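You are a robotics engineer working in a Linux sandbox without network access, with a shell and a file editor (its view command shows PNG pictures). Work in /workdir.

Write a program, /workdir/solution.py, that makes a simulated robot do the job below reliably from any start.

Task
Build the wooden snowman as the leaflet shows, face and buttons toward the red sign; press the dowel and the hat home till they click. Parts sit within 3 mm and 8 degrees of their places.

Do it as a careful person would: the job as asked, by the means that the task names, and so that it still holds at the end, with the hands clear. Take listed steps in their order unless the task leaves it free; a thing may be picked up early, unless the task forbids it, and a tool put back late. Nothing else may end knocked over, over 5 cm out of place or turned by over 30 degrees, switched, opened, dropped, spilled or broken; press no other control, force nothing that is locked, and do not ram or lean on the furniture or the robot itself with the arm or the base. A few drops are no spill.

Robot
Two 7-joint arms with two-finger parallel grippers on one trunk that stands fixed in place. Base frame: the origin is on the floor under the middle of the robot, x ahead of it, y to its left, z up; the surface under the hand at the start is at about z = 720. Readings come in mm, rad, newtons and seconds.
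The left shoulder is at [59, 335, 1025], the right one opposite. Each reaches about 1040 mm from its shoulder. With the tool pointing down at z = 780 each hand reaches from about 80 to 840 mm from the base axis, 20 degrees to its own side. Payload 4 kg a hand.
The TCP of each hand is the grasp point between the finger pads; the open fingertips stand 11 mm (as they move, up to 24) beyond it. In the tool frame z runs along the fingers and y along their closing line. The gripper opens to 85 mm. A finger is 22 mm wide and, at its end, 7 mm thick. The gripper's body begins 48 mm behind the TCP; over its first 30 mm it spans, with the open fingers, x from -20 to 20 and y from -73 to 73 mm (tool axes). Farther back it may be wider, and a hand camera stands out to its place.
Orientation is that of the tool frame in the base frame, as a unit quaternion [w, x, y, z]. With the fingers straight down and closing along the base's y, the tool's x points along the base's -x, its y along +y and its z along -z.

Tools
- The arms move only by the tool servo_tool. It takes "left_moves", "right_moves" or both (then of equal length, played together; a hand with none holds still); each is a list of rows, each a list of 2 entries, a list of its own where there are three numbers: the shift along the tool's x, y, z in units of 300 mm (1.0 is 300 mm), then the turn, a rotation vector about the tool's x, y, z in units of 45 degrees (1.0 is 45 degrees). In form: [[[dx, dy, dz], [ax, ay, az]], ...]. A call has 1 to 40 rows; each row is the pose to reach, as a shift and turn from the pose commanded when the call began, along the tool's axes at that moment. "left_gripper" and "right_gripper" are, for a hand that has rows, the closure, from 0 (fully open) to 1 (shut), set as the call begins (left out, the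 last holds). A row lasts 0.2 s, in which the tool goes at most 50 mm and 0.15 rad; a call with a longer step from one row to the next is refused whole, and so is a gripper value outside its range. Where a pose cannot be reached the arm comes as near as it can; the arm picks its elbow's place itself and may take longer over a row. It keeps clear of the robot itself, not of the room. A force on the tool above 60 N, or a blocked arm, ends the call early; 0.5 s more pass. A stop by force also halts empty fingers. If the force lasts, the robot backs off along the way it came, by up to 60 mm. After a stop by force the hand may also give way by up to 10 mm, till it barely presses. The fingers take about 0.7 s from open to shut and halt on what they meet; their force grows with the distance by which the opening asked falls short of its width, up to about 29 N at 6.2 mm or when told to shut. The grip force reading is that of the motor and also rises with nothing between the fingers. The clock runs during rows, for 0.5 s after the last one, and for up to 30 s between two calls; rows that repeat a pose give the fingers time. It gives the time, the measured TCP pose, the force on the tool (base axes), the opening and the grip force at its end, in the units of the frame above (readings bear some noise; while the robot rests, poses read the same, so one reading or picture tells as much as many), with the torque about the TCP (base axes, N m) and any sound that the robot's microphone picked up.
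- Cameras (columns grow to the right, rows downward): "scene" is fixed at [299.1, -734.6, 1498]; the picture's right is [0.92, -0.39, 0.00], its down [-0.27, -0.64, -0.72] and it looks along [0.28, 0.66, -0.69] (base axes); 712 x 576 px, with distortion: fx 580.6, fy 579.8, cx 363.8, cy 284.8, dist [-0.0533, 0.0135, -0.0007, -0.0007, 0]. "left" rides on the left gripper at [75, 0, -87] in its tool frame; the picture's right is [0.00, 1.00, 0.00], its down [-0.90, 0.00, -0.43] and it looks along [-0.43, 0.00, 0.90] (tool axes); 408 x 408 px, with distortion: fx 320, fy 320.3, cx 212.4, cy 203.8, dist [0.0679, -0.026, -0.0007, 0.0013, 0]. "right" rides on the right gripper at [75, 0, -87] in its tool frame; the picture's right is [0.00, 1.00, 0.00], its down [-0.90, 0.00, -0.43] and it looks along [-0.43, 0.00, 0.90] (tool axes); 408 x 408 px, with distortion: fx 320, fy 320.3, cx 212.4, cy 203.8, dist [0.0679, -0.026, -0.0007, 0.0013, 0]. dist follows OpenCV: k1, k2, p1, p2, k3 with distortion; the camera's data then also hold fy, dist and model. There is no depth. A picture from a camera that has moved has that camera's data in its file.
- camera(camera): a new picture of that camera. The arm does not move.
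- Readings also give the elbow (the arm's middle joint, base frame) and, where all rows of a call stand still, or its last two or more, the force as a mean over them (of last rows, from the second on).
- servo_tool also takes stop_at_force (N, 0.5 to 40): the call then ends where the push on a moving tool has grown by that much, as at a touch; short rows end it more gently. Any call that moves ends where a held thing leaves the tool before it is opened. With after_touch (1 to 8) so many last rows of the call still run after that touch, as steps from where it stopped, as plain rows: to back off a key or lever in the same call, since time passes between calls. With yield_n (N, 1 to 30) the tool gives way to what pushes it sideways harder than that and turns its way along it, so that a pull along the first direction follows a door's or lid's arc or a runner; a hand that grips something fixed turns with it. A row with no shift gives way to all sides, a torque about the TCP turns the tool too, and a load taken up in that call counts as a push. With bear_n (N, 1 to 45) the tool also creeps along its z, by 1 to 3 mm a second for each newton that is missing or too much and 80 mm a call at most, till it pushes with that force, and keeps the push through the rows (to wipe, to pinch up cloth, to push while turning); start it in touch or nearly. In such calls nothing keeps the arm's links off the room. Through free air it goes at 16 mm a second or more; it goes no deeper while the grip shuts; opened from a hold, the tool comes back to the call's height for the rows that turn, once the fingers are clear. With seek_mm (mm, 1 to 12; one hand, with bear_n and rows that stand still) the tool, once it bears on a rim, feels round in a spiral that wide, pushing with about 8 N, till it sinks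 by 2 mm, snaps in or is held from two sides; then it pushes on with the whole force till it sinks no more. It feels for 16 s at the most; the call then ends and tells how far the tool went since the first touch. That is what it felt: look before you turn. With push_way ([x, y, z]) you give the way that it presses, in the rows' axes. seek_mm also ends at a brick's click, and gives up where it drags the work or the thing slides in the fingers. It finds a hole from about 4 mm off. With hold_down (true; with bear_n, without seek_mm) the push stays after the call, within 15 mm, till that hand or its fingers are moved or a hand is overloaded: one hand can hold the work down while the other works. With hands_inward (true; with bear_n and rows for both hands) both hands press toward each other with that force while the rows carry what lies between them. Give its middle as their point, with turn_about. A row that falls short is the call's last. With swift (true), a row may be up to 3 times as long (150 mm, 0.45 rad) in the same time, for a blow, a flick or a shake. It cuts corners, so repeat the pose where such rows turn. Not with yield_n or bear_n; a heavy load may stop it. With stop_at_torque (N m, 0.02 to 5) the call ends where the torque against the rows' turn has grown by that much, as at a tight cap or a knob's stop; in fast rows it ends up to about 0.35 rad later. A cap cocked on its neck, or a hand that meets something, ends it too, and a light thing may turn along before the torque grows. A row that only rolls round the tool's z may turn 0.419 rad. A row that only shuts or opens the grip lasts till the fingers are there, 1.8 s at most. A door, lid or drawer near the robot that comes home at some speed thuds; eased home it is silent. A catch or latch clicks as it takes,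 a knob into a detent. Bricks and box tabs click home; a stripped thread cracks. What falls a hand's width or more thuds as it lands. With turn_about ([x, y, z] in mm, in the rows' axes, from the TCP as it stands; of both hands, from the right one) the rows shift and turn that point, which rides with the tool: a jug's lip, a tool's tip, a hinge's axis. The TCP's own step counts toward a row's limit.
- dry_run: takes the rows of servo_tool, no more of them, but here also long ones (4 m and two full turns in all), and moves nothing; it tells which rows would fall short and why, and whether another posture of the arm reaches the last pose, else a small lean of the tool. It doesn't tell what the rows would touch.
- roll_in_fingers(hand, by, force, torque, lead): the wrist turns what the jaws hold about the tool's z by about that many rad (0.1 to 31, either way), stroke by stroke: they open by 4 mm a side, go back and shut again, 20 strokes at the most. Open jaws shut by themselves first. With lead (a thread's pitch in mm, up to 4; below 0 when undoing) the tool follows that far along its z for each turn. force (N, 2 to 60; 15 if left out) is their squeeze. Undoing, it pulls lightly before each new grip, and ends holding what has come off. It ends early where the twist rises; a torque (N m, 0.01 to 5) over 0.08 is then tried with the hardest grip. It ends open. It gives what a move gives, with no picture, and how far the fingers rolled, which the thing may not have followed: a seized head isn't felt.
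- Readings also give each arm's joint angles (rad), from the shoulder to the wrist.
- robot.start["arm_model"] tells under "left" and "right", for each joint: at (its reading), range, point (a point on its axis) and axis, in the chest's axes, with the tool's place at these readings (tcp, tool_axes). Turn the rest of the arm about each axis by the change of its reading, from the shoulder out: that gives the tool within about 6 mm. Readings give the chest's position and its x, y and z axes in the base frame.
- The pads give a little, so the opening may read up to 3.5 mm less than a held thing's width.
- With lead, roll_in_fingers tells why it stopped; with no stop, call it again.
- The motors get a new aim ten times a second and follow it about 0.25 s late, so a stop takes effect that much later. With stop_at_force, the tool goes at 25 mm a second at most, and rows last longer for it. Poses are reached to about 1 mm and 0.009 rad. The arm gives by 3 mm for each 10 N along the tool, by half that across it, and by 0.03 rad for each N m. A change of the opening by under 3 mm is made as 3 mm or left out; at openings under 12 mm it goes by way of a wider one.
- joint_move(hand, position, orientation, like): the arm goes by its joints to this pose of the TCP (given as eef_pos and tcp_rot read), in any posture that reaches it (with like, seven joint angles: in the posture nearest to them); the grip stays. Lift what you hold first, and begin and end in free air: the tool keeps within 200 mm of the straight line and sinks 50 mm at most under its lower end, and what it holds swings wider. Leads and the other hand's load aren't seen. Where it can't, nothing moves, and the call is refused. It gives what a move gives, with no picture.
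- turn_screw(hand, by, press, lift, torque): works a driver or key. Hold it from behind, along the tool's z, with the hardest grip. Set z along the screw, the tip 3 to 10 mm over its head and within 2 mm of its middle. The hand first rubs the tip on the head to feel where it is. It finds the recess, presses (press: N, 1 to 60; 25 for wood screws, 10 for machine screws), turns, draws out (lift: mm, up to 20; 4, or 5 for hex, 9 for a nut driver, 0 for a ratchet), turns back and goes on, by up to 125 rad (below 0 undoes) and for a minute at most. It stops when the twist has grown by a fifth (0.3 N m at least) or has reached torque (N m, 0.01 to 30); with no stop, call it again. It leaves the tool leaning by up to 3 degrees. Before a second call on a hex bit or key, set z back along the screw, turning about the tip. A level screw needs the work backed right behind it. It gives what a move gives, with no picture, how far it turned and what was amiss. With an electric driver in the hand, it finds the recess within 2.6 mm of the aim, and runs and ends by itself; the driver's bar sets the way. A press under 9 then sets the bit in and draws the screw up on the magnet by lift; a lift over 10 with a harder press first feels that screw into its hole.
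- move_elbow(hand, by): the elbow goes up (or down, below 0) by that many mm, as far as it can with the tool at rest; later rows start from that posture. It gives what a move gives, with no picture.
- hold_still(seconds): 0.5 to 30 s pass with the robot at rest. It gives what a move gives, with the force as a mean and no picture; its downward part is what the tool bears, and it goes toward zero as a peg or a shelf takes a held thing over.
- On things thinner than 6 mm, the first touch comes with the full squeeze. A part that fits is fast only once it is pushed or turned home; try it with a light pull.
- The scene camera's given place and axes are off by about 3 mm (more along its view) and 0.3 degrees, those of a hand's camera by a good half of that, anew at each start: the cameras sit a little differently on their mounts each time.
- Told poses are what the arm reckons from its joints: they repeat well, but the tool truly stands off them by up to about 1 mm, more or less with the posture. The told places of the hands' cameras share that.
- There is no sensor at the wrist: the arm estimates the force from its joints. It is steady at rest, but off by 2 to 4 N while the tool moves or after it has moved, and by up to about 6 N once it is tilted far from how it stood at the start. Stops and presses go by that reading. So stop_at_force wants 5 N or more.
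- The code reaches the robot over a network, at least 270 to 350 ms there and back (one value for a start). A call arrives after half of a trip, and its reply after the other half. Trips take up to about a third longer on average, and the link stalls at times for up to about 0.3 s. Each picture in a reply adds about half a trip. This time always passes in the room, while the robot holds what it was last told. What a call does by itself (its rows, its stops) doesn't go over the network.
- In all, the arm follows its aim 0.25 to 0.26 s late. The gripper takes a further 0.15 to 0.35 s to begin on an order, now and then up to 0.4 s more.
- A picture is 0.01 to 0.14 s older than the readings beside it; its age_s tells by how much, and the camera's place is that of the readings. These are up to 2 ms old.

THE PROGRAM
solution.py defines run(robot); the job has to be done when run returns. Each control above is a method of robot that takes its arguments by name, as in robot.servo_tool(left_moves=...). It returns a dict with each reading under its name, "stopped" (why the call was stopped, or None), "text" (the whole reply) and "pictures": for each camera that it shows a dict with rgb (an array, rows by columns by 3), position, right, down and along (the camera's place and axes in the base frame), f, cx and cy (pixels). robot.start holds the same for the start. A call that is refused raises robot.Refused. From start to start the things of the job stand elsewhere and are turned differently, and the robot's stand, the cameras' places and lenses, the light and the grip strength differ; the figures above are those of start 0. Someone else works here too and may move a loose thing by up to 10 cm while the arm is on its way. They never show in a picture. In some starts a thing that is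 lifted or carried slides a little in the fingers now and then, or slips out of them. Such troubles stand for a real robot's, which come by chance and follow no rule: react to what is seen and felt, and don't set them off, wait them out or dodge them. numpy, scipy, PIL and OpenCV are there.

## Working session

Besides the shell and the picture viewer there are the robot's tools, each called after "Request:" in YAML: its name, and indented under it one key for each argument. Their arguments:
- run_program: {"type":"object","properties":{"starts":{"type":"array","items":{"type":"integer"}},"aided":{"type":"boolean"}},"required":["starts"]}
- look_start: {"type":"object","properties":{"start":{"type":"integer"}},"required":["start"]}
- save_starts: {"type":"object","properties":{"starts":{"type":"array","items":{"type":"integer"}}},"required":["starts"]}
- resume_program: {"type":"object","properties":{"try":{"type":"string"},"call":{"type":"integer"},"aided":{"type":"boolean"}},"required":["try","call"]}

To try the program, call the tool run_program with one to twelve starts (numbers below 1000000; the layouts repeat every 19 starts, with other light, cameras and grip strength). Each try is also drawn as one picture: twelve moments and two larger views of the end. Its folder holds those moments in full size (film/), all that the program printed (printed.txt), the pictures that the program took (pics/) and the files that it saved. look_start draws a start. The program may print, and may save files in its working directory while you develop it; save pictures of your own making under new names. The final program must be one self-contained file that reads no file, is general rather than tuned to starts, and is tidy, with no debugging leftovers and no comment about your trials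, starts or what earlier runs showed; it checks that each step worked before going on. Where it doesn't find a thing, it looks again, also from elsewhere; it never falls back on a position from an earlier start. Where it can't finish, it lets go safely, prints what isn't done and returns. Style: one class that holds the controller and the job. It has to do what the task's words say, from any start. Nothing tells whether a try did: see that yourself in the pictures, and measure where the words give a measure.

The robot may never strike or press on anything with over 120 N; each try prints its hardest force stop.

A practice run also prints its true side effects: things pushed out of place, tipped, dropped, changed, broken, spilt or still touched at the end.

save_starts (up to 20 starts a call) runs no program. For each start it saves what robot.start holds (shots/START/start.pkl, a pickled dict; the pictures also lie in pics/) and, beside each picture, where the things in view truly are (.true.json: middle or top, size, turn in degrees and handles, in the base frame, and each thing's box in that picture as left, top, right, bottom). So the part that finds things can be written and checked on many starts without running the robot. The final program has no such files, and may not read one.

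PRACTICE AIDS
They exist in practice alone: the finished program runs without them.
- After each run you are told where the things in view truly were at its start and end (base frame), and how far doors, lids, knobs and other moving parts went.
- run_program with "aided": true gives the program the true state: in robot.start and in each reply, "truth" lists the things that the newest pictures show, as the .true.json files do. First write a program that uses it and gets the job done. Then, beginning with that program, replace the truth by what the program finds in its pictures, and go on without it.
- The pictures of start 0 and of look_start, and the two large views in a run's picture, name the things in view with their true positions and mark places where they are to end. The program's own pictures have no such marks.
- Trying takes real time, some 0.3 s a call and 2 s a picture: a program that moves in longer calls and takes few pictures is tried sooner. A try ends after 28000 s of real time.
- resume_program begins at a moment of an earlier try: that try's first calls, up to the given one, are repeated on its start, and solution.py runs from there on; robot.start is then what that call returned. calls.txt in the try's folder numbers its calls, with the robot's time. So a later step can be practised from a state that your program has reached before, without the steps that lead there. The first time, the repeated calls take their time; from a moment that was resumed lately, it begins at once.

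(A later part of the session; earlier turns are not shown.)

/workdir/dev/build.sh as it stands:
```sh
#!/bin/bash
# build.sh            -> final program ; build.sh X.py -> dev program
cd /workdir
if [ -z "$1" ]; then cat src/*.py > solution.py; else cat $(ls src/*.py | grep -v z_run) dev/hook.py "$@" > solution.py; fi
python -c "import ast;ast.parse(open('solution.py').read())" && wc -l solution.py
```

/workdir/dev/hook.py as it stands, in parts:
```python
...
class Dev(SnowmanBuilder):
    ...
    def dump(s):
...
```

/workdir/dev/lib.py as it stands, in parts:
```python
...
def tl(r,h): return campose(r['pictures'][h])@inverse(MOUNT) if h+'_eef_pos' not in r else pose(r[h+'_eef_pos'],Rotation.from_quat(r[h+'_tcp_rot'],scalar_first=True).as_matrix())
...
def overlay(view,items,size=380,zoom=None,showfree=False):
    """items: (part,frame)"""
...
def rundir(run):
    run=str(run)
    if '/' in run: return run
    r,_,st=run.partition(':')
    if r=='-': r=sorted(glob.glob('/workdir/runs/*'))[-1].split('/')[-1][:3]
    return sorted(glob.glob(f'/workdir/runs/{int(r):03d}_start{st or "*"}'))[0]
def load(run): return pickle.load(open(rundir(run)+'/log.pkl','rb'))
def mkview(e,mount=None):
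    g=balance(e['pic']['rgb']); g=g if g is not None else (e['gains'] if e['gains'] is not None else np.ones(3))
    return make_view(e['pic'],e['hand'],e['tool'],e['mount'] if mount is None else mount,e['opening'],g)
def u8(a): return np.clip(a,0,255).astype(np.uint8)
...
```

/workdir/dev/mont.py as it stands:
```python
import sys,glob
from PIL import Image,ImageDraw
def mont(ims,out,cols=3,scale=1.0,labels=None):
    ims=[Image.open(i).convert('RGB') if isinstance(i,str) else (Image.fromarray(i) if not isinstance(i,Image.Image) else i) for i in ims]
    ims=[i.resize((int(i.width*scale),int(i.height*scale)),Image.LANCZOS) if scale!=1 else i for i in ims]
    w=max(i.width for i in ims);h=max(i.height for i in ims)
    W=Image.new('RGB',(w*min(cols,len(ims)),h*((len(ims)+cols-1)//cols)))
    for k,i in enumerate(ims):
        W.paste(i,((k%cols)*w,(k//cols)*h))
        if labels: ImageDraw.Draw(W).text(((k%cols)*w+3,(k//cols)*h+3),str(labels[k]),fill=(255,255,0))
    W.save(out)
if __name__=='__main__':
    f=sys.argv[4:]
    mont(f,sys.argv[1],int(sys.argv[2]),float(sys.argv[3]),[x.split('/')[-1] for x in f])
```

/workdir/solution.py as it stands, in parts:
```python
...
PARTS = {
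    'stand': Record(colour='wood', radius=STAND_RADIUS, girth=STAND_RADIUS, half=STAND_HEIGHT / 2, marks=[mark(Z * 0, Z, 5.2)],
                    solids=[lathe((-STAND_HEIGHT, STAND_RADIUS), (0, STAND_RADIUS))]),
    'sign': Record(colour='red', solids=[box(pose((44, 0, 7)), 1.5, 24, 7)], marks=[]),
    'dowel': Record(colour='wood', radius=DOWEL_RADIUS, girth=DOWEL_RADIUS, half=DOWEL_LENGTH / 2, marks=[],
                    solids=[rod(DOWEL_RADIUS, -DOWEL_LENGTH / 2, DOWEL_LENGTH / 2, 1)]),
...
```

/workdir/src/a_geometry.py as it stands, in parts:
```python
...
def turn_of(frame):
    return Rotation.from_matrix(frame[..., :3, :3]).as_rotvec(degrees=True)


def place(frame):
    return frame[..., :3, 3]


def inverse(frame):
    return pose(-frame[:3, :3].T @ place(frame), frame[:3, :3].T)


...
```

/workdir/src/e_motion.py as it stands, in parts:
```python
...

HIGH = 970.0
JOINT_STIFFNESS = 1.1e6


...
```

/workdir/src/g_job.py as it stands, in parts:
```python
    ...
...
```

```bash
        stand, rim_share = recognised(PARTS['stand'], [stand], [covered(view, solids_of(PARTS['sign'], sign), 6)],
                                      [3, 3, 4, 0, 0, 0])
        return stand if share > 0.5 and rim_share > 0.7 else None

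    def set_stand(self, stand):
        """Notes the stand's pose, and with it that of everything on it."""
        stand = pose((*place(stand)[:2], BOARD + PARTS['stand'].half), stand[:3, :3])
        change = stand @ inverse(self.where['stand'])
        for name, frame in self.where.items():
            if name in self.built or name in STEPS and self.is_mounted(name, frame):
                self.where[name] = change @ frame
        self.where['stand'], self.where['sign'] = stand, stand @ SIGN_AT

    def find_stand(self):
        """Measures where the stand is now and where its sign faces."""
        for attempt in range(3):
            eyes = [(heading(180 + aside + 100 * attempt, rise), abs(aside) / 3 + abs(rise - 55))
                    for aside in range(-60, 61, 30) for rise in (40, 55, 70)]
            stand = self.stand_in(self.look(place(self.where['stand']), eyes, 230, ignore=('stand', 'sign', *STEPS)))
            if stand is not None:
                return self.set_stand(stand)
            found = sightings(PARTS['stand'], restings('stand')[0][1], self.overview(attempt))
            if found:
                self.set_stand(pose(place(found[0][1]), self.where['stand'][:3, :3]))
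                del self.where['sign']
        raise RuntimeError('cannot see the stand with its sign')

    def calibrate(self, hand):
        """Measures how a camera sits on its hand, from pictures of the stand with the hand rolled four ways."""
        top = place(self.where['stand']) + Z * PARTS['stand'].half
        azimuth = bearing(top - self.arms[hand].points[1])
        views, stands = [], []
        for roll, distance in ((180, 240), (180, 150), (-70 * SIDE[hand], 150), (0, 150)):
            choices = [(viewpoint(top, distance + more, tool(top, azimuth, 25, roll + aside)[:3, :3], 0), more + abs(aside))
                       for more in (0, 40) for aside in (0, -30, 30)]
            if self.go_to_best(hand, choices):
                view = self.picture(hand)
                stand = self.stand_in(view)
                if stand is not None:
                    views.append(covered(view, solids_of(PARTS['sign'], stand @ SIGN_AT), 6))
                    stands.append(stand)
                    self.set_stand(stand)
        if len(views) < 3 or np.ptp(place(np.array(stands)), axis=0)[:2].max() > 12:
            raise RuntimeError(f'the {hand} camera did not get a steady sight of the stand')
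        self.mount[hand], middle = fitted_mount(views, stands)
        self.set_stand(pose(middle, self.where['stand'][:3, :3]))
        self.calibrated.add(hand)

    def model(self, name, frame):
        """The model of as much of a part as shows at this pose."""
        if name == 'dowel' and frame[2, 2] > 0.9:
            return STANDING_DOWEL
        return cut(PARTS[name], SOCKET_DEPTH - PARTS[name].half, 99) if name in PLUGGED and self.is_mounted(name, frame) \
            else PARTS[name]

    def inspect(self, name):
        """Measures a part's pose from two or more sides; tells whether it was there."""
        part, frame = PARTS[name], self.where[name]
        mounted = self.is_mounted(name, frame)
        guesses = [frame] if mounted else [pose(place(frame), way[:3, :3]) for _, ways in restings(name) for way in ways]
        if name == 'dowel' and not mounted:
            guesses = [guess for guess in guesses if abs(guess[2, 2] - frame[2, 2]) < 0.5]
        rise = 25 if mounted and name != 'scarf' else 45 if part.colour == 'white' or name in ('dowel', 'crown') else 60
        front = bearing(frame[:3, 0]) if mounted and name in ('head', 'buttoned ball') else None
        views, sides = [], []
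        for _ in range(5):
            eyes = [(heading(azimuth, up), abs(up - rise) + (0 if front is None else abs(wrapped(azimuth - front)) / 2))
                    for azimuth in range(0, 360, 30) for up in (rise - 15, rise, rise + 15)
                    if all(45 < abs(wrapped(azimuth - side)) < (135 if len(sides) == 1 else 181) for side in sides)]
            view = self.look(place(frame), eyes, 140 + part.half, ignore=(name, name + ' rest'))
            views.append(self.unhidden(view, frame, (name,)))
            sides.append(bearing(place(view.camera) - place(frame)))
            tilt = 0 if part.colour == 'white' else 6
            frame, share = recognised(self.model(name, frame), guesses, views, [3, 3, 4, tilt, tilt, 8])
            lead = math.inf
            if part.colour == 'white' and share > 0.3:
                frame, lead = likeliest_turn(part, frame, views)
                frame, share = fit(part, frame, views, [1, 1, 1, 2, 2, 4], reaches=(4, 2.5, 1.5))
                front = None if part.round else bearing(frame[:3, 0])
            self.trace(name, frame, share, lead, views)
            if share < (0.3 if len(views) == 1 else 0.5):
                return False
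            if len(views) > 1 and lead > 1.0:
                self.where[name] = self.settled(name, banded(frame, views) if name == 'crown' else frame)
                return True
        return False

    def settled(self, name, frame):
        """A measured pose, made level and set on its support where it nearly is."""
        part, frame = PARTS[name], righted(name, frame)
        if self.is_mounted(name, frame) and name not in ('large ball', 'buttoned ball', 'scarf', 'head', 'brim'):
            return frame
        way = frame[:3, 2]
        level = Z * np.sign(way[2]) if abs(way[2]) > 0.7 else unit(way * [1, 1, 0])
        if norm(swing(way, level)) < 5:
            frame = turned(frame, swing(way, level))
        if name in PLUGGED and frame[2, 0] > 0.97:
            frame = along(place(frame), frame[:3, 2], Z)
        gaps = [height - underside(part, frame) for height in (TABLE, BOARD)]
        gaps += [BOARD + part.raised - frame[2, 3]] if part.raised else []
        gap = min(gaps, key=abs)
        return moved(frame, Z * gap) if abs(gap) < 2.5 else frame

    def locate(self, name):
        """Measures where a part is, and searches the table for it if it isn't where it was."""
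        if name in self.where and self.inspect(name):
            return
        self.where.pop(name, None)
        self.find_stand()
        self.survey([name])
        if not self.inspect(name):
            raise RuntimeError(f'cannot make out how the {name} lies')
E
cat > src/g_job.py <<'E'

    # ------------------------------------------------------------ planning

    def seat(self, name):
        """The pose in which the leaflet shows a part."""
        if name in PLUGGED:
            host, way, distance = PLUGGED[name]
            return self.where[host] @ along(way * distance, way, Z)
        return self.where['stand'] @ pose(Z * STACKED[name])

    def is_mounted(self, name, frame):
        """Whether a part at this pose is in the stand, on the dowel or in its socket, home or not."""
        if name in PLUGGED and PLUGGED[name][0] not in self.built or name != 'dowel' and 'dowel' not in self.built:
            return False
        offset = inverse(self.seat(name)) @ frame
        return norm(place(offset)[:2]) < 10 and abs(offset[2, 2]) > 0.9 and place(offset)[2] > -6

    def way_out(self, name, frame):
        """The straight shift that takes a part from a pose into free air."""
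        if not self.is_mounted(name, frame):
            return Z * (45 if name == 'dowel' else 25)
        if name in PLUGGED or name == 'dowel':
            return frame[:3, 2] * (SOCKET_DEPTH + 10)
        return Z * (place(self.seat('dowel'))[2] + PARTS['dowel'].half + PARTS[name].half + 10 - frame[2, 3])

    def grasps(self, name):
        """The tool poses, in a part's frame, that take it as deep as the fingertips may go where it lies; their costs."""
        part, frame = PARTS[name], self.where[name]
        mounted, thin = self.is_mounted(name, frame), part.half < 5
        floors = [(Z, frame[2, 3] - max(TABLE, underside(part, frame) - (part.raised or 0)))]
        if name == 'scarf':
            floors = [(frame[:3, 2], part.half)]
        tools, costs = [], []
        for hold, cost in holds(name):
            at = frame @ hold
            if at[2, 2] > (0.1 if mounted else -0.4) or abs(at[2, 1]) > 0.3:
                continue
            aside = 5 * np.sign(at[2, 0]) if thin and abs(at[2, 0]) > 0.05 else 0
            depth = HOLD_DEPTH.get(name, 12)
            for up, height in floors:
                corner = (11 - abs(aside)) * abs(at[:3, 0] @ up) + (part.radius + 12) * abs(at[:3, 1] @ up)
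                room = height + (place(at) - place(frame)) @ up - corner - min(2, 0.06 * height)
                depth = min(depth, room / max(-at[:3, 2] @ up, 0.1))
            if depth > 2:
                tools.append(hold @ pose((aside, 0, depth - fingertip(2 * part.radius))))
                costs.append(cost + 60 / depth + 100 * abs(at[2, 1]))
        return np.array(tools).reshape(-1, 4, 4), np.array(costs)

    def rate(self, hand, name, frame, tools):
        """The cost of each way to hold a part at a pose and on the way out of it; infinite where it can't be done."""
        at = frame @ tools
        goals = np.concatenate([at, moved(at, self.way_out(name, frame)), at @ pose(-Z * 50)])
        joints, room = postures(self.arms[hand], goals)
        gap = self.clearance(hand, joints, self.gape(name), (name, name + ' rest', 'other arm'))
        costs = np.where((room > 0.15) & (gap > 0.3), cramp(room) + 2 * np.maximum(10 - gap, 0), np.inf)
        return costs.reshape(3, -1).max(0)

    def gape(self, name):
        return 2 * PARTS[name].radius + 16

    def targets(self, name):
        """Where a part could be brought next, the best first: its seat, other poses on the dowel, the board."""
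        part, seat, frame = PARTS[name], self.seat(name), self.where[name]
        if name in PLUGGED or not part.round:
            yield seat, 0
        if name in STACKED:
            off = abs(turn_of(inverse(seat) @ frame)[2]) if self.is_mounted(name, frame) and frame[2, 2] > 0 else 360
            for yaw in sorted(range(-150, 181, 30), key=abs):
                if part.round or 0 < abs(yaw) < off - 15:
                    yield seat @ turn(Z * yaw), 0 if part.round else 100 + abs(yaw)
        if part.colour == 'white' and frame[2, 2] < 0.5 and not self.is_mounted(name, frame):
            for yaw in range(0, 360, 30):
                yield seat @ turn(Z * yaw) @ turn(X * 180), 500
        for rank, (_, ways) in enumerate(restings(name)):
            for spot in self.free_spots(name):
                for way in ways[:1] if len(ways) > 1 else ways:
                    for yaw in range(0, 360, 60):
                        yield pose(spot) @ turn(Z * yaw) @ way, 800 + 200 * rank

    def free_spots(self, name):
        """Two places on the board, in reach of both hands, that lie farthest from everything."""
        spots = np.array([(x, y, BOARD) for x in range(460, 620, 20) for y in range(-240, 241, 20)], float)
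        room = self.gaps(spots + Z * 15)
        if self.board is not None:
            inside = [cv2.pointPolygonTest(self.board, (x, y), True) for x, y, _ in spots]
            room = np.minimum(room, 2 * np.array(inside))
        return [spots[side][room[side].argmax()] * [1, 1, 0] for side in (spots[:, 1] > 0, spots[:, 1] < 0)]

    def plan(self, name):
        """The best hand and grip for a part, and the pose to which they bring it."""
        tools, costs = self.grasps(name)
        if not len(tools):
            raise RuntimeError(f'the {name} lies so that it cannot be taken')
        picks = {hand: costs + self.rate(hand, name, self.where[name], tools) for hand in HANDS}
        best = Record(cost=np.inf)
        for target, cost in self.targets(name):
            for hand, pick in picks.items():
                usable = np.flatnonzero(pick + cost < best.cost)
                if len(usable):
                    totals = cost + pick[usable] + self.rate(hand, name, target, tools[usable])
                    if totals.min() < best.cost:
                        best = Record(cost=totals.min(), hand=hand, grip=inverse(tools[usable[totals.argmin()]]), target=target)
        if best.cost == np.inf:
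            raise RuntimeError(f'no hand can get at the {name}')
        return best

    # ------------------------------------------------------------ handling

    def take(self, name, hand, grip):
        """Takes hold of a part, after a last look that it is still there."""
        part, frame = PARTS[name], self.where[name]
        if not self.go(hand, frame @ inverse(grip) @ pose(-Z * 50), self.gape(name)):
            raise RuntimeError(f'there is no free way to the {name}')
        view = self.unhidden(self.picture(hand), frame, (name,))
        seen, share = recognised(self.model(name, frame), [frame], [view], [2, 2, 0.2, 0, 0, 0 if part.round else 1], 20)
        self.trace(name, seen, share, 0, [view])
        if share < 0.45 or norm(place(seen) - place(frame)) > 8:
            raise RuntimeError(f'the {name} is no longer where it was')
        at = seen @ inverse(grip)
        self.move(hand, self.trimmed(hand, at @ pose(-Z * 8)), step=12)
        self.push(hand, at, at[:3, 2], 4, step=5)
        self.set_opening(hand, 0)
        if not -5 < self.opening(hand) - 2 * part.radius < 2:
            raise RuntimeError(f'the fingers missed the {name}')
        self.held[hand] = Record(name=name, grip=grip, width=self.opening(hand))
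        del self.where[name]

    def let_go(self, hand):
        """Opens the fingers and draws them back."""
        load, self.held[hand] = self.held[hand], None
        self.where[load.name] = self.tool(hand) @ load.grip
        self.set_opening(hand, self.gape(load.name))
        self.move(hand, self.aim[hand] @ pose(-Z * 45), step=12)

    def see_load(self, hand, view):
        """Measures how the held part sits in the fingers."""
        load = self.held[hand]
        part, frame, axes = PARTS[load.name], view.tool @ load.grip, view.tool[:3, :3]
        spread = [2, 1, 2, 1, 2, 1]
        seen, share = fit(part, frame, [view], spread, axes)
        if share < 0.8:
            starts = [turned(frame, axes[:, 1] * angle, place(view.tool) + axes[:, 2] * 10) for angle in range(-30, 31, 10)]
            fits = [fit(part, match(part, start, view, 30, level=False)[1], [view], spread, axes) for start in starts]
            seen, share = max(fits + [(seen, share + 0.05)], key=lambda entry: entry[1])
        self.trace(load.name, seen, share, 0, [view])
        if share > 0.45:
            load.grip = inverse(view.tool) @ seen
        return share > 0.45

    def opposite(self, name):
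        """The model and pose of what a part goes onto or into."""
        if name in PLUGGED:
            return PLUGGED[name][0], PARTS[PLUGGED[name][0]]
        return ('stand', PARTS['stand']) if name == 'dowel' else ('dowel', DOWEL_TOP)

    def sight(self, hand, target):
        """Looks past the held part at what it goes onto or into; gives the target as seen from there."""
        load = self.held[hand]
        part, (host, model) = PARTS[load.name], self.opposite(load.name)
        entry = moved(target, self.way_out(load.name, target))
        mouth = place(entry) - target[:3, 2] * np.sign(target[2, 2] + 0.5) * (part.half + 10)
        at = entry @ inverse(load.grip)
        choices = []
        for shift in itertools.product(range(-45, 46, 15), range(-45, 46, 15), (0, 20, 40)):
            eye = place(at @ MOUNT) + shift
            between = mouth + np.outer(np.linspace(0, 1, 20), eye - mouth)
            if distance_from(part, moved(entry, shift), between).min() > 9.5:
                off_centre = norm(swing(unit(mouth - eye), (at @ MOUNT)[:3, 2]))
                choices.append((moved(at, shift), norm(np.array(shift)) + off_centre))
        if not self.go_to_best(hand, sorted(choices, key=lambda entry: entry[1])[:40], margin=5):
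            raise RuntimeError(f'there is no free way to the snowman with the {load.name}')
        view = self.picture(hand)
        if not self.see_load(hand, view):
            raise RuntimeError(f'cannot see how the {load.name} sits in the fingers')
        view = covered(self.unhidden(view, moved(pose(mouth), Z), (host,)), solids_of(part, view.tool @ load.grip), 4)
        seen, share = recognised(model, [self.where[host]], [view], [2, 2, 0.3, 0, 0, 0], 12)
        self.trace(host, seen, share, 0, [view], model)
        if share < 0.5:
            raise RuntimeError(f'the {host} is not where it was')
        shift = (place(seen) - place(self.where[host])) * [1, 1, 0]
        if host == 'dowel':
            shift = (place(seen @ pose(Z * model.half)) - place(target)) * [1, 1, 0]
        return moved(target, shift)

    def insert(self, hand, target):
        """Brings the held part onto the dowel or into its hole, trying around the place seen if it meets the rim."""
        load = self.held[hand]
        tight = load.name in PRESSED or load.name in PLUGGED
        for aside in [np.zeros(3)] * 2 + [1.4 * heading(a) for a in range(0, 360, 60)]:
            seen = moved(self.sight(hand, target), target[:3, :3] @ aside)
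            out = self.way_out(load.name, target)
            way, at = -unit(out), seen @ inverse(load.grip)
            entry = moved(at, out)
            self.move(hand, self.trimmed(hand, entry), step=12)
            short = self.push(hand, moved(entry, way * 17), way, 13 if tight else 6)
            self.trace_push(load.name, short)
            if short < 3.5:
                if tight:
                    return self.push(hand, moved(at, way), way, 14)
                self.move(hand, self.trimmed(hand, moved(at, -way * min(6, norm(out) - 17))), step=6)
                return self.push(hand, at, way, 4, step=4)
            self.move(hand, entry, step=6)
        raise RuntimeError(f'the {load.name} does not go in')

    def spin(self, hand, target):
        """Turns the held part on the dowel, as far toward the target as the arm can."""
        start = moved(self.aim[hand], Z * 1.5)
        frame = self.tool(hand) @ self.held[hand].grip
        angle = wrapped(bearing(target[:3, 0]) - bearing(frame[:3, 0]))
        path = [turned(start, Z * a, place(frame)) for a in np.linspace(0, angle, 2 + int(abs(angle) / 4))]
        while len(path) > 1 and followed(self.arms[hand], self.joints(hand), path) is None:
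            path.pop()
        self.servo(hand, path + [moved(path[-1], -Z * 1.5)] * 2)

    def set_down(self, hand, target):
        """Stands the held part on the board."""
        at = target @ inverse(self.held[hand].grip)
        if not self.go(hand, moved(at, Z * 25)):
            raise RuntimeError('there is no free way to a free place on the board')
        self.see_load(hand, self.picture(hand))
        self.push(hand, target @ inverse(self.held[hand].grip), -Z, 4, step=6)

    def carry(self, name):
        """Takes a part and brings it to its seat, or else to a place from which that is easier."""
        plan = self.plan(name)
        hand, frame = plan.hand, self.where[name]
        self.trace_plan(name, plan)
        self.take(name, hand, plan.grip)
        if not self.is_mounted(name, plan.target):
            self.move(hand, moved(self.aim[hand], self.way_out(name, frame)), step=10)
            self.set_down(hand, plan.target)
        elif self.is_mounted(name, frame) and frame[2, 2] * plan.target[2, 2] > 0.9:
            self.spin(hand, plan.target)
        else:
            self.move(hand, moved(self.aim[hand], self.way_out(name, frame)), step=10)
            clicks = self.clicks
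            self.insert(hand, plan.target)
            if self.clicks > clicks:
                self.snapped.add(name)
        self.let_go(hand)

    def press(self, name):
        """Presses a part home with the tips of the shut fingers."""
        part, seat = PARTS[name], self.seat(name)
        way, end = -seat[:3, 2], place(self.where[name] @ pose(Z * part.half))
        home = place(seat @ pose(Z * part.half)) if name == 'dowel' else \
            end + way * ((place(seat) - place(self.where[name])) @ way)
        choices = []
        for azimuth, tilt in itertools.product(range(0, 360, 30), (0, 10, 20, 30)):
            at = along(end, -way) @ tool((0, 0, 0), azimuth, tilt, 180) @ pose((11 if tilt else 0, 0, -fingertip(0)))
            choices.append((moved(at, -way * 12), tilt))
        for hand in sorted(HANDS, key=lambda side: norm(self.arms[side].points[1] - end)):
            if self.go_to_best(hand, choices, 0, margin=3):
                break
        else:
            raise RuntimeError(f'no hand can press the {name}')
        at, clicks = moved(self.aim[hand], way * 12), self.clicks
        self.push(hand, moved(at, way * 1.5), way, 3, step=4)
        short = self.push(hand, moved(at, home - end + way * (3 if name in PRESSED else 0)), way, 48 if name in PRESSED else 10)
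        self.trace_push(name, short)
        if self.clicks > clicks:
            self.snapped.add(name)
        self.where[name] = moved(self.where[name], home - end)
        self.move(hand, moved(self.aim[hand], -way * 25), step=8)

    # ------------------------------------------------------------ the job

    def fault(self, name):
        """What is wrong with a part as it was last seen, or None."""
        frame = self.where[name]
        if not self.is_mounted(name, frame) or name in STACKED and frame[2, 2] < 0:
            return 'not in place'
        if name in PRESSED:
            return None if name in self.snapped else 'not pressed home'
        offset = inverse(self.seat(name)) @ frame
        if place(offset)[2] > 2:
            return 'not pressed home'
        return 'turned' if name in STACKED and not PARTS[name].round and abs(turn_of(offset)[2]) > 3 else None

    def free_hands(self):
        """Lets go of everything safely, and lifts the hands."""
        for hand in HANDS:
            if self.held[hand]:
                name = self.held[hand].name
                frame = self.tool(hand) @ self.held[hand].grip
                if not self.is_mounted(name, frame):
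                    spot = min(self.free_spots(name), key=lambda at: norm(at - place(frame)))
                    target = pose(spot, frame[:3, :3])
                    self.set_down(hand, moved(target, Z * (BOARD - underside(PARTS[name], target))))
                self.let_go(hand)
            elif self.opening(hand) < 70:
                self.set_opening(hand, self.opening(hand) + 14)
                self.move(hand, self.aim[hand] @ pose(-Z * 30), step=12)

    def do_step(self, name):
        """Works on one step of the leaflet until its part is seen to be right; tells whether it is."""
        for _ in range(12):
            try:
                self.free_hands()
                if not PARTS[name].round and name in STACKED and self.is_mounted(name, self.where.get(name, pose())):
                    self.find_stand()
                self.locate(name)
                fault = self.fault(name)
                if fault is None:
                    self.built.append(name)
                    return True
                if fault == 'not pressed home':
                    self.press(name)
                else:
                    self.carry(name)
            except RuntimeError as trouble:
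                print(f'{name}: {trouble}')
        return False

    def prepare(self):
        for _ in range(3):
            try:
                self.survey(['stand'])
                for hand in HANDS:
                    if hand not in self.calibrated:
                        self.calibrate(hand)
                return True
            except RuntimeError as trouble:
                print(trouble)
                self.where.clear()
        return False

    def build(self, steps=STEPS):
        if self.prepare():
            all(self.do_step(name) for name in steps)
        for hand in HANDS:
            self.park(hand)
        undone = [name for name in STEPS if name not in self.built]
        print('Not done: ' + ', '.join(undone) if undone else 'The snowman is built.')
E
python - <<'E'
s=open('/workdir/src/b_parts.py').read()
s=s.replace("STEPS = [*STACKED, *PLUGGED]\n","STEPS = [*STACKED, *PLUGGED]\nPRESSED, TWIGS = ('dowel', 'crown'), ('left twig', 'right twig')\nSOCKET_DEPTH = 13.0\nHOLD_DEPTH = {'nose': 4, 'left twig': 8, 'right twig': 8}\n")
open('/workdir/src/b_parts.py','w').write(s)
s=open('/workdir/dev/hook.py').read()
s=s[:s.index('class Dev(')]+'''TRUE={'large ball':'large ball','buttoned ball':'buttoned ball','scarf':'felt scarf','head':'snowman head','brim':'hat brim','nose':'carrot nose','dowel':'long dowel','crown':'hat crown','stand':'log stand','left twig':'twig arm','right twig':'twig arm'}
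class Dev(SnowmanBuilder):
    def __init__(s, robot):
        s.log = []; s.tag = ''; s.out = open('trace.txt', 'w'); s.states = {}
        super().__init__(robot)
    def say(s, *a):
        print(f"[{s.robot.n} {s.readings['clock']:.0f}s]", *a, file=s.out, flush=True)
    def picture(s, hand):
        v = super().picture(hand)
        f = sys._getframe(1); tag = s.tag or (f.f_back if f.f_code.co_name == 'look' else f).f_code.co_name
        s.log.append(dict(tag=tag, n=s.robot.n, hand=hand, pic=s.robot.pic, tool=v.tool, mount=s.mount[hand], opening=s.opening(hand), gains=s.gains[hand], truth=s.robot.truth, where=dict(s.where), built=list(s.built), held={h: l and dict(vars(l)) for h, l in s.held.items()}, joints=s.joints(hand), fits=[]))
        v.log = s.log[-1]
        return v
    def true(s, name):
        return [t for t in (s.robot.truth or []) if name in t['name']]
    def trace(s, name, frame, share, lead, views, model=None):
        views[-1].log['fits'].append((name, frame, share, vars(model) if model else None))
        T = sorted(s.true(TRUE[name]), key=lambda t: norm(np.array(t['centre']) - place(frame)))
        tr = ''
        if T:
            t = T[0]; c = np.array(t['centre'], float) - (Z * 7 if name == 'stand' else 0)
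            yaw = bearing(frame[:3, 2]) if name in PLUGGED else bearing(frame[:3, 0]) + 90
            tr = f"err {(place(frame) - c).round(1)} yaw {wrapped(yaw - t['yaw']):.1f} truetilt {t['tilt']}"
        s.say(sys._getframe(1).f_code.co_name, name, views[-1].hand[0], len(views), place(frame).round(1), f"az {bearing(frame[:3, 0]):.1f} tilt {math.degrees(math.acos(np.clip(frame[2, 2], -1, 1))):.1f} share {share:.2f} lead {lead:.1f}", tr)
    def trace_push(s, name, short):
        s.say('  pushed', name, f'short {short:.1f} clicks {s.clicks}')
    def trace_plan(s, name, p):
        d = lambda T: f"az {bearing(T[:3, 2]):.0f} tilt {math.degrees(math.acos(np.clip(-T[2, 2], -1, 1))):.0f} camaz {bearing(T[:3, 0]):.0f}"
        s.say('PLAN', name, p.hand, f'cost {p.cost:.0f}', 'pick', d(s.where[name] @ inverse(p.grip)), 'put', d(p.target @ inverse(p.grip)), place(p.target).round(), f'yaw {bearing(p.target[:3, 0]):.0f}', 'grip', place(p.grip).round(1))
    def do_step(s, name):
        s.states[name] = (s.robot.n, pickle.dumps({k: v for k, v in vars(s).items() if k not in ('robot', 'log', 'out', 'states', 'tag')}))
        s.say('=== STEP', name)
        ok = super().do_step(name)
        s.say('=== DONE' if ok else '=== FAILED', name)
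        s.dump()
        return ok
    def dump(s):
        s.states['end'] = (s.robot.n, pickle.dumps({k: v for k, v in vars(s).items() if k not in ('robot', 'log', 'out', 'states', 'tag')}))
        pickle.dump(s.log, open('log.pkl', 'wb')); pickle.dump(s.robot.calls, open('calls.pkl', 'wb')); pickle.dump(s.states, open('states.pkl', 'wb'))
_print = print
def print(*a, **k):
    _print(*a, **k)
    if 'file' not in k and BUILDER: BUILDER[0].say('>>', *a)
BUILDER = []
def make(robot, state=None):
    if state is None: b = Dev(Spy(robot))
    else:
        import base64
        b = Dev.__new__(Dev); b.robot = Spy(robot); b.log = []; b.tag = ''; b.out = open('trace.txt', 'w'); b.states = {}
        vars(b).update(pickle.loads(base64.b64decode(state)))
    BUILDER[:] = [b]
    return b
'''
s=s.replace("if extra or r['stopped']: print('   CALL', s.n, name, r['stopped'], [e[:200] for e in extra])","if extra or r['stopped']: BUILDER[0].say('   CALL', name, r['stopped'], [e[:200] for e in extra])")
s=s.replace("else b) for a, b in k.items()}","else b) for a, b in k.items()}, BUILDER[0].aim.copy(), sys._getframe(3).f_code.co_name")
open('/workdir/dev/hook.py','w').write(s)
E
cat > dev/x2.py <<'E'
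def run(robot):
    b = make(robot)
    try:
        b.build(STEPS[:3])
    finally:
        b.dump()
E
cat > dev/t_plan.py <<'E'
# offline check of survey + planning with logged pictures
exec(open('/workdir/dev/lib.py').read())
exec(''.join(open(f).read() for f in sorted(glob.glob('/workdir/src/[e-y]_*.py'))))
def offline(r):
    st=pickle.load(open(f"/workdir/shots/{int(r.split(':')[1])%19}/start.pkl",'rb'))
    return SnowmanBuilder(Record(start=st))
if __name__=='__main__':
  for r in sys.argv[1:] or RUNS:
    L=load(r); W=alltruth(L); V=[mkview(e) for e in L if e['tag']=='survey']
    b=offline(r); b.overview=lambda k: V; t0=time.time(); b.survey(['stand'])
    print(r,round(time.time()-t0,1),{n[:6]:round(norm((place(b.where[n])-place(W[n]))[:2])) if n in b.where else None for n in W if n!='sign'})
    b.where=dict(W)
    for n in STEPS:
        b.where[n]=righted(n,b.where[n]); t0=time.time()
        if n=='scarf': b.where[n]=b.where[n]
        try:
            p=b.plan(n); d=lambda T: f"{bearing(T[:3, 2]):.0f}/{math.degrees(math.acos(np.clip(-T[2, 2], -1, 1))):.0f}"
            print('   ',n[:6],p.hand[0],round(p.cost),d(b.where[n]@inverse(p.grip)),d(p.target@inverse(p.grip)),f'{time.time()-t0:.0f}s',end=';')
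        except RuntimeError as e: print('   ',e,end=';')
        b.where[n]=b.seat(n); b.built.append(n)
    print()
E
python dev/t_plan.py 8:0 9:3 9:15
```

```text
8:0 7.0 {'large ': 3, 'button': 2, 'scarf': 2, 'head': 1, 'brim': 1, 'nose': 2, 'left t': 1, 'right ': 1, 'dowel': 2, 'crown': 2, 'stand': 3}
    dowel r 5 90/0 -180/0 1s;    large  l 23 -9/60 -15/60 2s;    button l 14 -80/30 15/30 1s;    scarf l 20 -141/5 25/5 0s;    head r 5 118/0 -180/0 1s;    brim r 5 -105/0 -105/0 1s;    crown r 17 -96/0 -180/0 2s;    nose r 18 -0/20 0/20 0s;    left t l 8 -90/35 -90/10 0s;    right  r 8 90/35 90/10 0s;
9:3 7.2 {'large ': 2, 'button': 2, 'scarf': 2, 'head': 1, 'brim': 2, 'nose': 1, 'dowel': 2, 'stand': 2, 'right ': 2, 'crown': 2, 'left t': 2}
    dowel r 10 -75/15 15/15 1s;    large  l 25 -74/60 15/60 1s;    button l 14 -43/30 -90/30 1s;    scarf r 31 71/15 15/15 0s;    head r 506 72/0 90/0 5s;    brim r 5 -105/0 -105/0 1s;    crown r 17 75/0 165/0 2s;    nose r 18 -0/20 0/20 0s;    left t l 8 -90/45 -90/20 0s;    right  r 8 90/35 90/10 0s;
9:15 7.1 {'large ': 2, 'button': 2, 'scarf': 4, 'head': 4, 'brim': 4, 'nose': 3, 'left t': 2, 'right ': 1, 'dowel': 3, 'crown': 2, 'stand': 2}
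    dowel r 5 90/0 -180/0 1s;    large  l 23 56/60 15/60 2s;    button l 14 -112/30 -45/30 1s;    scarf l 17 72/0 25/0 0s;    head r 506 -173/0 90/0 4s;    brim r 5 -180/0 -180/0 1s;    crown r 17 -16/0 180/0 2s;    nose r 18 -0/20 0/20 0s;    left t l 8 -90/35 -90/10 0s;    right  r 8 90/35 90/10 0s;
```

```bash
cd /workdir && sed -i 's/for _ in range(12):\n            try/X/' src/g_job.py && python - <<'E'
s=open('/workdir/src/g_job.py').read()
s=s.replace("        for _ in range(12):\n            try:","        for _ in range(TRIES):\n            try:")
open('/workdir/src/g_job.py','w').write(s)
s=open('/workdir/src/e_motion.py').read()
s=s.replace("HIGH = 970.0\n","HIGH = 970.0\nTRIES = 12\n")
open('/workdir/src/e_motion.py','w').write(s)
E
cat > dev/x2.py <<'E'
TRIES = 4
def run(robot):
    b = make(robot)
    try:
        b.build(STEPS[:7])
    finally:
        b.dump()
E
dev/build.sh dev/x2.py
```

```text
1612 solution.py
```

Request:
run_program:
  starts: [0]
  aided: true

```text
start 0: the program ran to its end; ended at 402 s after 176 calls; force stops 0; side effects: none; picture: runs/010_start0/film.png
truly, at the start (base frame, mm): large ball middle [694.0, 38.0, 749.0], turned -54.0 degrees; buttoned ball middle [582.0, -268.0, 745.0], turned 175.0 degrees; felt scarf middle [468.0, 360.0, 730.0], turned 104.0 degrees; snowman head middle [505.0, 144.0, 742.0], turned -152.0 degrees; hat brim middle [655.0, -285.0, 737.0], turned -90.0 degrees; carrot nose middle [535.0, 205.0, 742.0], turned 180.0 degrees; twig arm middle [515.0, 297.0, 742.0], turned 90.0 degrees; twig arm middle [525.0, -397.0, 742.0], turned -90.0 degrees; long dowel middle [665.0, -185.0, 804.0], turned 180.0 degrees; hat crown middle [599.0, -403.0, 739.0], turned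 -66.0 degrees; log stand middle [595.0, -65.0, 743.0], turned -90.0 degrees; snowman project board middle [575.0, -65.0, 738.0], turned -90.0 degrees; snowman leaflet middle [869.0, -136.0, 853.0], turned -95.0 degrees
truly, at the end (base frame, mm): large ball middle [594.0, -67.0, 769.0], turned 9.0 degrees; buttoned ball middle [582.0, -268.0, 745.0], turned 175.0 degrees; felt scarf middle [468.0, 360.0, 730.0], turned 104.0 degrees; snowman head middle [505.0, 144.0, 742.0], turned -152.0 degrees; hat brim middle [655.0, -285.0, 737.0], turned -90.0 degrees; carrot nose middle [535.0, 205.0, 742.0], turned 180.0 degrees; twig arm middle [515.0, 297.0, 742.0], turned 90.0 degrees; twig arm middle [525.0, -397.0, 742.0], turned -90.0 degrees; long dowel middle [594.0, -67.0, 810.0], turned -1.0 degrees; hat crown middle [599.0, -403.0, 739.0], turned -66.0 degrees
   REFUSED joint_move it found no way there; nothing moved
large ball: cannot make out how the large ball lies
large ball: cannot make out how the large ball lies
large ball: cannot make out how the large ball lies
Not done: large ball, buttoned ball, scarf, head, brim, crown, nose, left twig, right twig
```

```bash
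cd /workdir; cut -c1-220 runs/010_start0/trace.txt; cat > dev/fits.py <<'E'
# fits.py run [filter-substring] [first] [last] : overlays of logged fits
exec(open('/workdir/dev/lib.py').read())
L=load(sys.argv[1]); pat=sys.argv[2] if len(sys.argv)>2 else ''; lo=int(sys.argv[3]) if len(sys.argv)>3 else 0; hi=int(sys.argv[4]) if len(sys.argv)>4 else 99999
ims=[];lab=[]
for e in L:
    key=e['tag']+' '+' '.join(f[0] for f in e['fits'])
    if lo<=e['n']<=hi and any(p in key for p in pat.split(',')):
        v=mkview(e)
        if e['fits']: ims.append(overlay(v,[(Record(**f[3]) if f[3] else PARTS[f[0]],f[1]) for f in e['fits']],330))
        else: ims.append(cv2.resize(u8(v.image),(330,330),interpolation=cv2.INTER_AREA))
        lab.append(f"{e['n']} {e['hand'][0]} {key} "+' '.join(f'{f[2]:.2f}' for f in e['fits']))
mont(ims[:15],'/workdir/v/a.png',5,1,lab); print(len(ims))
E
python dev/fits.py 10 inspect,take,sight
```

```text
[28 73s] === STEP dowel
[30 76s] inspect dowel r 1 [ 664.8 -186.7  803.3] az -0.6 tilt 0.8 share 0.96 lead inf err [-0.2 -1.7 -0.7] yaw -90.6 truetilt 0
[32 81s] inspect dowel r 2 [ 664.7 -186.7  803.7] az 0.2 tilt 0.1 share 0.93 lead inf err [-0.3 -1.7 -0.3] yaw -89.8 truetilt 0
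[32 81s] PLAN dowel right cost 5 pick az 130 tilt 0 camaz 135 put az -45 tilt 0 camaz -45 [595. -67. 810.] yaw 180 grip [-0.  -0.  78.7]
[34 86s] take dowel r 1 [ 663.9 -185.4  804. ] az 0.2 tilt 0.0 share 0.99 lead 0.0 err [-1.1 -0.4  0. ] yaw -89.8 truetilt 0
[42 102s] see_load dowel r 1 [594.5 -51.9 833.9] az -179.8 tilt 0.6 share 0.84 lead 0.0 err [ 0.5 -1.9  1.9] yaw -89.8 truetilt 0
[42 102s] sight stand r 1 [594.8 -66.4 736. ] az 180.0 tilt 0.0 share 0.96 lead 0.0 err [-0.2 -1.4  0. ] yaw -0.0 truetilt 0
[53 117s]   pushed dowel short 1.4 clicks 0
[63 133s] inspect dowel r 1 [596.8 -67.2 816.5] az 179.6 tilt 0.6 share 0.98 lead inf err [ 0.8 -2.2  0.5] yaw -90.4 truetilt 1
[65 137s] inspect dowel r 2 [595.9 -65.7 814.4] az 178.4 tilt 0.5 share 0.97 lead inf err [-0.1 -0.7 -1.6] yaw -91.6 truetilt 1
[79 158s]    CALL servo_tool None ['heard: snap']
[80 161s]   pushed dowel short 1.7 clicks 1
[85 170s] inspect dowel r 1 [595.2 -67.9 810.7] az 178.2 tilt 4.7 share 0.97 lead inf err [ 0.2 -1.9  0.7] yaw -90.8 truetilt 1
[89 182s] inspect dowel r 2 [595.1 -66.6 810.2] az 179.6 tilt 1.0 share 0.97 lead inf err [ 0.1 -0.6  0.2] yaw -89.4 truetilt 1
[89 182s] === DONE dowel
[89 182s] === STEP large ball
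[91 186s] inspect large ball l 1 [694.   36.7 748.1] az 1.1 tilt 0.9 share 1.00 lead 2.0 err [-0.  -1.3 -0.9] yaw 145.1 truetilt 0
[93 191s] inspect large ball l 2 [693.3  37.  749.2] az 0.2 tilt 0.8 share 0.98 lead 3.4 err [-0.7 -1.   0.2] yaw 144.2 truetilt 0
[93 191s] PLAN large ball left cost 23 pick az -60 tilt 60 camaz -60 put az -0 tilt 60 camaz -0 [595. -67. 769.] yaw 60 grip [-0.  -0.   8.2]
[95 197s] take large ball l 1 [693.7  36.7 749. ] az 0.2 tilt 0.0 share 1.00 lead 0.0 err [-0.3 -1.3 -0. ] yaw 144.2 truetilt 0
[103 218s] see_load large ball l 1 [624.2 -96.6 920.4] az 59.9 tilt 1.9 share 1.00 lead 0.0 err [-0.8 -1.6 -0.6] yaw 141.9 truetilt 2
[103 218s] sight dowel l 1 [594.4 -66.6 810.2] az 179.6 tilt 1.0 share 1.00 lead 0.0 err [-0.6 -0.6  0.2] yaw -89.4 truetilt 1
[111 230s]   pushed large ball short 0.3 clicks 1
[118 244s] >>    REFUSED joint_move it found no way there; nothing moved
[123 259s] inspect large ball r 1 [593.9 -68.  769.4] az -0.7 tilt 0.2 share 0.95 lead 0.4 err [-0.1 -1.   0.4] yaw 80.3 truetilt 0
[126 270s] inspect large ball r 2 [594.1 -67.7 769.6] az 2.1 tilt 1.6 share 0.89 lead 0.4 err [ 0.1 -0.7  0.6] yaw 83.1 truetilt 0
[128 277s] inspect large ball r 3 [594.1 -67.9 769.5] az 1.1 tilt 0.3 share 0.92 lead 0.4 err [ 0.1 -0.9  0.5] yaw 82.1 truetilt 0
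[130 283s] inspect large ball r 4 [594.2 -68.  769.5] az 1.1 tilt 0.5 share 0.78 lead 0.4 err [ 0.2 -1.   0.5] yaw 82.1 truetilt 0
[132 288s] inspect large ball r 5 [593.9 -67.8 769.4] az -1.6 tilt 171.9 share 0.72 lead 0.4 err [-0.1 -0.8  0.4] yaw 79.4 truetilt 0
[146 329s] inspect large ball r 1 [593.9 -74.4 750.8] az -0.4 tilt 0.0 share 0.25 lead inf err [ -0.1  -7.4 -18.2] yaw 80.6 truetilt 0
[146 329s] >> large ball: cannot make out how the large ball lies
[148 331s] inspect large ball r 1 [593.7 -77.4 752.7] az 0.5 tilt 0.0 share 0.25 lead inf err [ -0.3 -10.4 -16.3] yaw 81.5 truetilt 0
[160 361s] inspect large ball r 1 [593.5 -72.5 748.4] az 1.8 tilt 0.0 share 0.23 lead inf err [ -0.5  -5.5 -20.6] yaw 82.8 truetilt 0
[160 361s] >> large ball: cannot make out how the large ball lies
[162 364s] inspect large ball r 1 [594.2 -74.9 751.6] az -6.2 tilt 0.0 share 0.25 lead inf err [  0.2  -7.9 -17.4] yaw 74.8 truetilt 0
[174 395s] inspect large ball r 1 [593.4 -74.2 751.1] az -5.3 tilt 0.0 share 0.22 lead inf err [ -0.6  -7.2 -17.9] yaw 75.7 truetilt 0
[174 395s] >> large ball: cannot make out how the large ball lies
[174 395s] === FAILED large ball
[176 402s] >> Not done: large ball, buttoned ball, scarf, head, brim, crown, nose, left twig, right twig
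22
```

View /workdir/v/a.png

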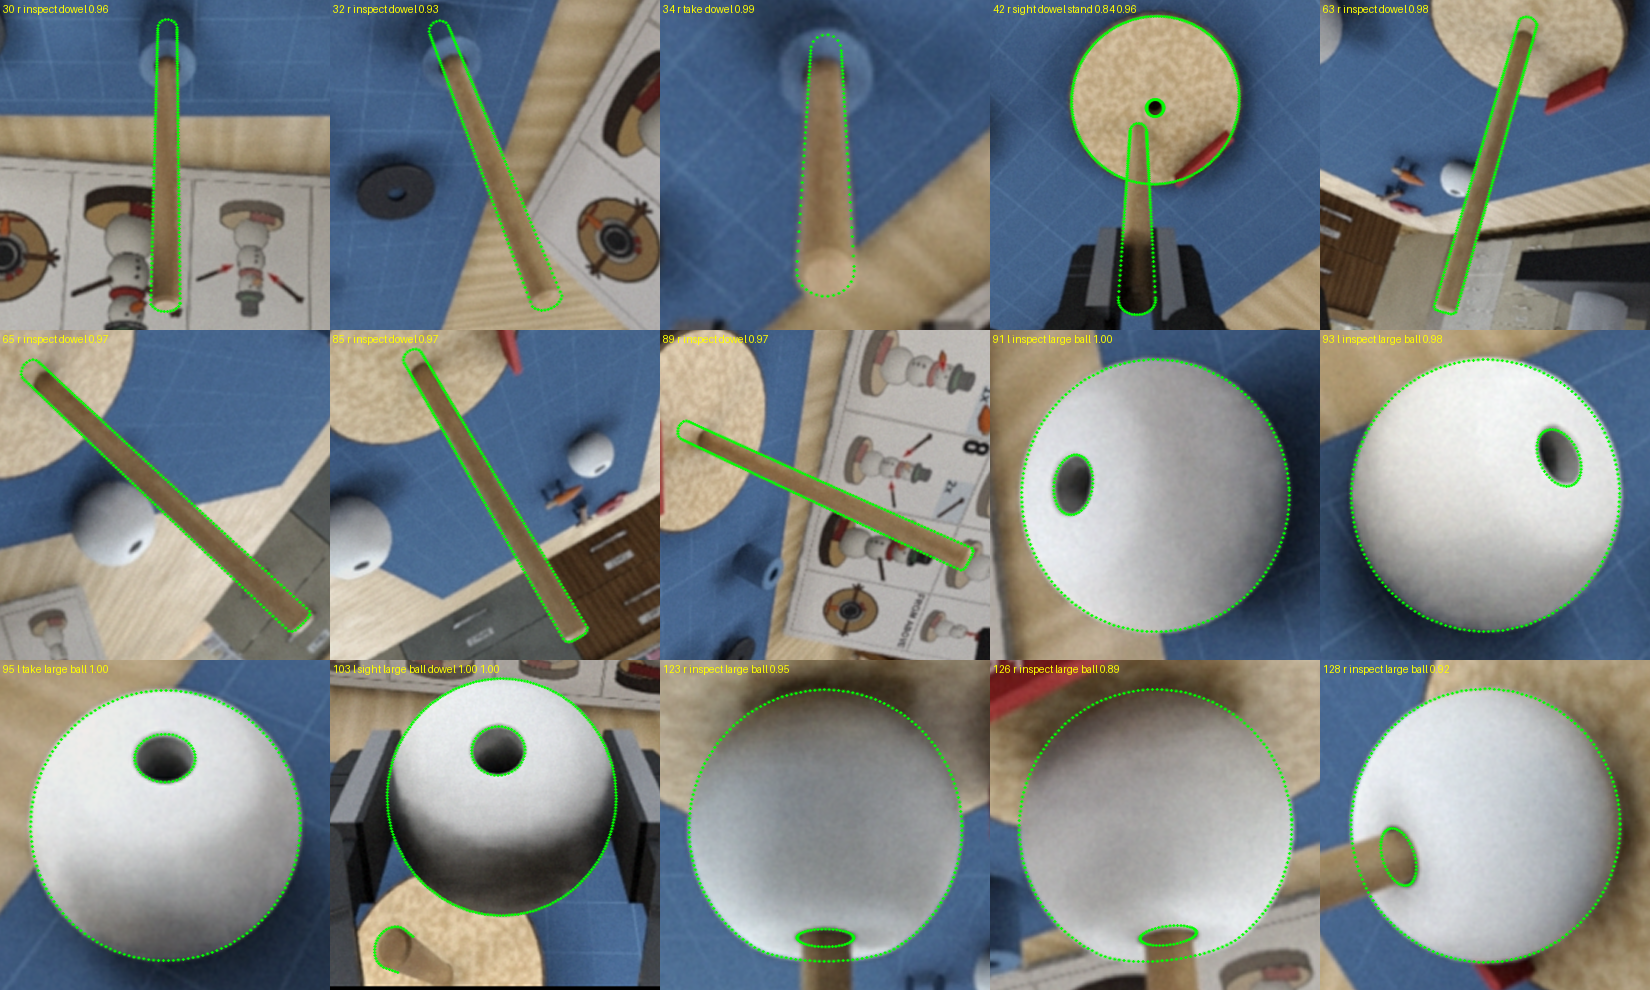

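```bash
cd /workdir && cat > dev/calls.py <<'E'
# calls.py run first last hand
exec(open('/workdir/dev/lib.py').read())
C=pickle.load(open(rundir(sys.argv[1])+'/calls.pkl','rb')); lo,hi=int(sys.argv[2]),int(sys.argv[3])
for n,name,k,aim,fn,r in C:
    if lo<=n<=hi:
        h='left' if 'left_moves' in k or k.get('hand')=='left' else 'right'
        T=tl(r|{'pictures':{}},h)
        print(n,fn[:8],h[0],k.get(h+'_moves'),f"{r['clock']:.0f}",'at',place(T).round(1),'rot',turn_of(T@inverse(aim[h])).round(1),'prevaim-at',(place(aim[h])-place(T)).round(1),'F',np.array(r[h+'_ft_force']),'w',r[h+'_gripper_width'])
E
python dev/calls.py 10 43 81
```

```text
43 insert r 3 104 at [594.6 -65.8 910.4] rot [-0.3 -0.5 -0.2] prevaim-at [ 0.1 13.9  1.3] F [1.  1.5 1.1] w 9.9
44 push r 2 105 at [594.7 -65.4 908.4] rot [-0.4  0.1  0.1] prevaim-at [-0.1 -0.3  2.4] F [0.1 1.4 1.5] w 9.9
45 push r 2 107 at [594.1 -66.4 905.7] rot [ 0.3 -0.3  0.3] prevaim-at [0.6 0.5 2.6] F [-1.2  1.2  0.3] w 9.9
46 push r 2 108 at [595.7 -65.6 903.4] rot [ 0.2  0.2 -0.2] prevaim-at [-0.9 -0.9  2.4] F [-0.4  2.   0.7] w 9.9
47 push r 2 109 at [594.  -66.3 900.7] rot [-0.4 -0.2  0.1] prevaim-at [1.4 0.2 2.6] F [0.1 1.1 0.5] w 9.9
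48 push r 2 110 at [595.  -66.1 899.2] rot [ 0.1  0.2 -0.2] prevaim-at [-0.5 -0.4  1.6] F [-0.6  1.   2.6] w 9.9
49 push r 2 112 at [595.3 -66.5 898.4] rot [ 0.2 -0.1  0.2] prevaim-at [-0.1  0.3 -0.1] F [-1.   0.4  4.2] w 9.9
50 push r 2 113 at [593.8 -65.6 897.2] rot [-0.3  0.  -0.2] prevaim-at [ 0.9 -0.6 -1.4] F [0.  0.6 5.3] w 9.9
51 push r 2 114 at [594.4 -65.9 895.3] rot [ 0.  -0.2  0.1] prevaim-at [-1.  -0.3 -2. ] F [-0.2  0.6  7.3] w 9.9
52 push r 2 116 at [595.6 -66.2 895. ] rot [ 0.3 -0.3 -0.2] prevaim-at [-1.7 -0.7 -4.2] F [0.1 1.5 9.4] w 9.9
53 push r 3 117 at [594.7 -66.3 894.7] rot [-0.1 -0.2  0.2] prevaim-at [-0.5 -0.7 -5.9] F [ 0.4  1.  -2. ] w 9.9
54 push r 2 118 at [595.2 -65.9 894.4] rot [ 0.2  0.  -0.1] prevaim-at [-0.5  0.   1. ] F [0.2 1.1 1.9] w 9.9
55 push r 2 120 at [594.7 -65.8 894.4] rot [-0.   0.  -0.1] prevaim-at [ 0.1  0.2 -1.5] F [0.8 1.1 4.9] w 9.9
56 push r 2 121 at [594.3 -65.8 894.8] rot [ 0.1 -0.1  0.3] prevaim-at [-0.9 -0.4 -4.4] F [0.9 1.6 9. ] w 9.9
57 push r 3 122 at [594.4 -64.9 894.9] rot [ 0.2 -0.4 -0.3] prevaim-at [-1.9 -2.1 -7. ] F [ 0.1  1.6 -1.4] w 9.9
58 let_go r 2 124 at [595.3 -65.3 895.2] rot [-0.   0.  -0.1] prevaim-at [-0.5 -0.3  0.3] F [-0.6  1.5  0.2] w 25.5
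59 let_go r 5 126 at [594.5 -65.3 940.7] rot [-0.   0.  -0.1] prevaim-at [  0.3  -0.3 -45.2] F [-1.   1.6 -0.3] w 25.5
60 free_han r 2 127 at [594.4 -65.3 940.5] rot [-0.   0.  -0.1] prevaim-at [ 0.1  0.1 -0. ] F [-1.2  1.6 -0.5] w 39.6
61 free_han r 4 129 at [594.8 -64.5 970.6] rot [ 0.  -0.1 -0.1] prevaim-at [ -0.3  -0.7 -30.1] F [-1.   1.5  0. ] w 39.6
62 <genexpr r 10 133 at [ 625.9 -144.2  904.6] rot [44.7 20.1 -1.3] prevaim-at [-31.6  79.3  65.9] F [-1.7  0.9 -1.5] w 85.1Traceback (most recent call last):
  File "/workdir/dev/calls.py", line 7, in <module>
    T=tl(r|{'pictures':{}},h)
  File "<string>", line 7, in tl
KeyError: 'right'
```

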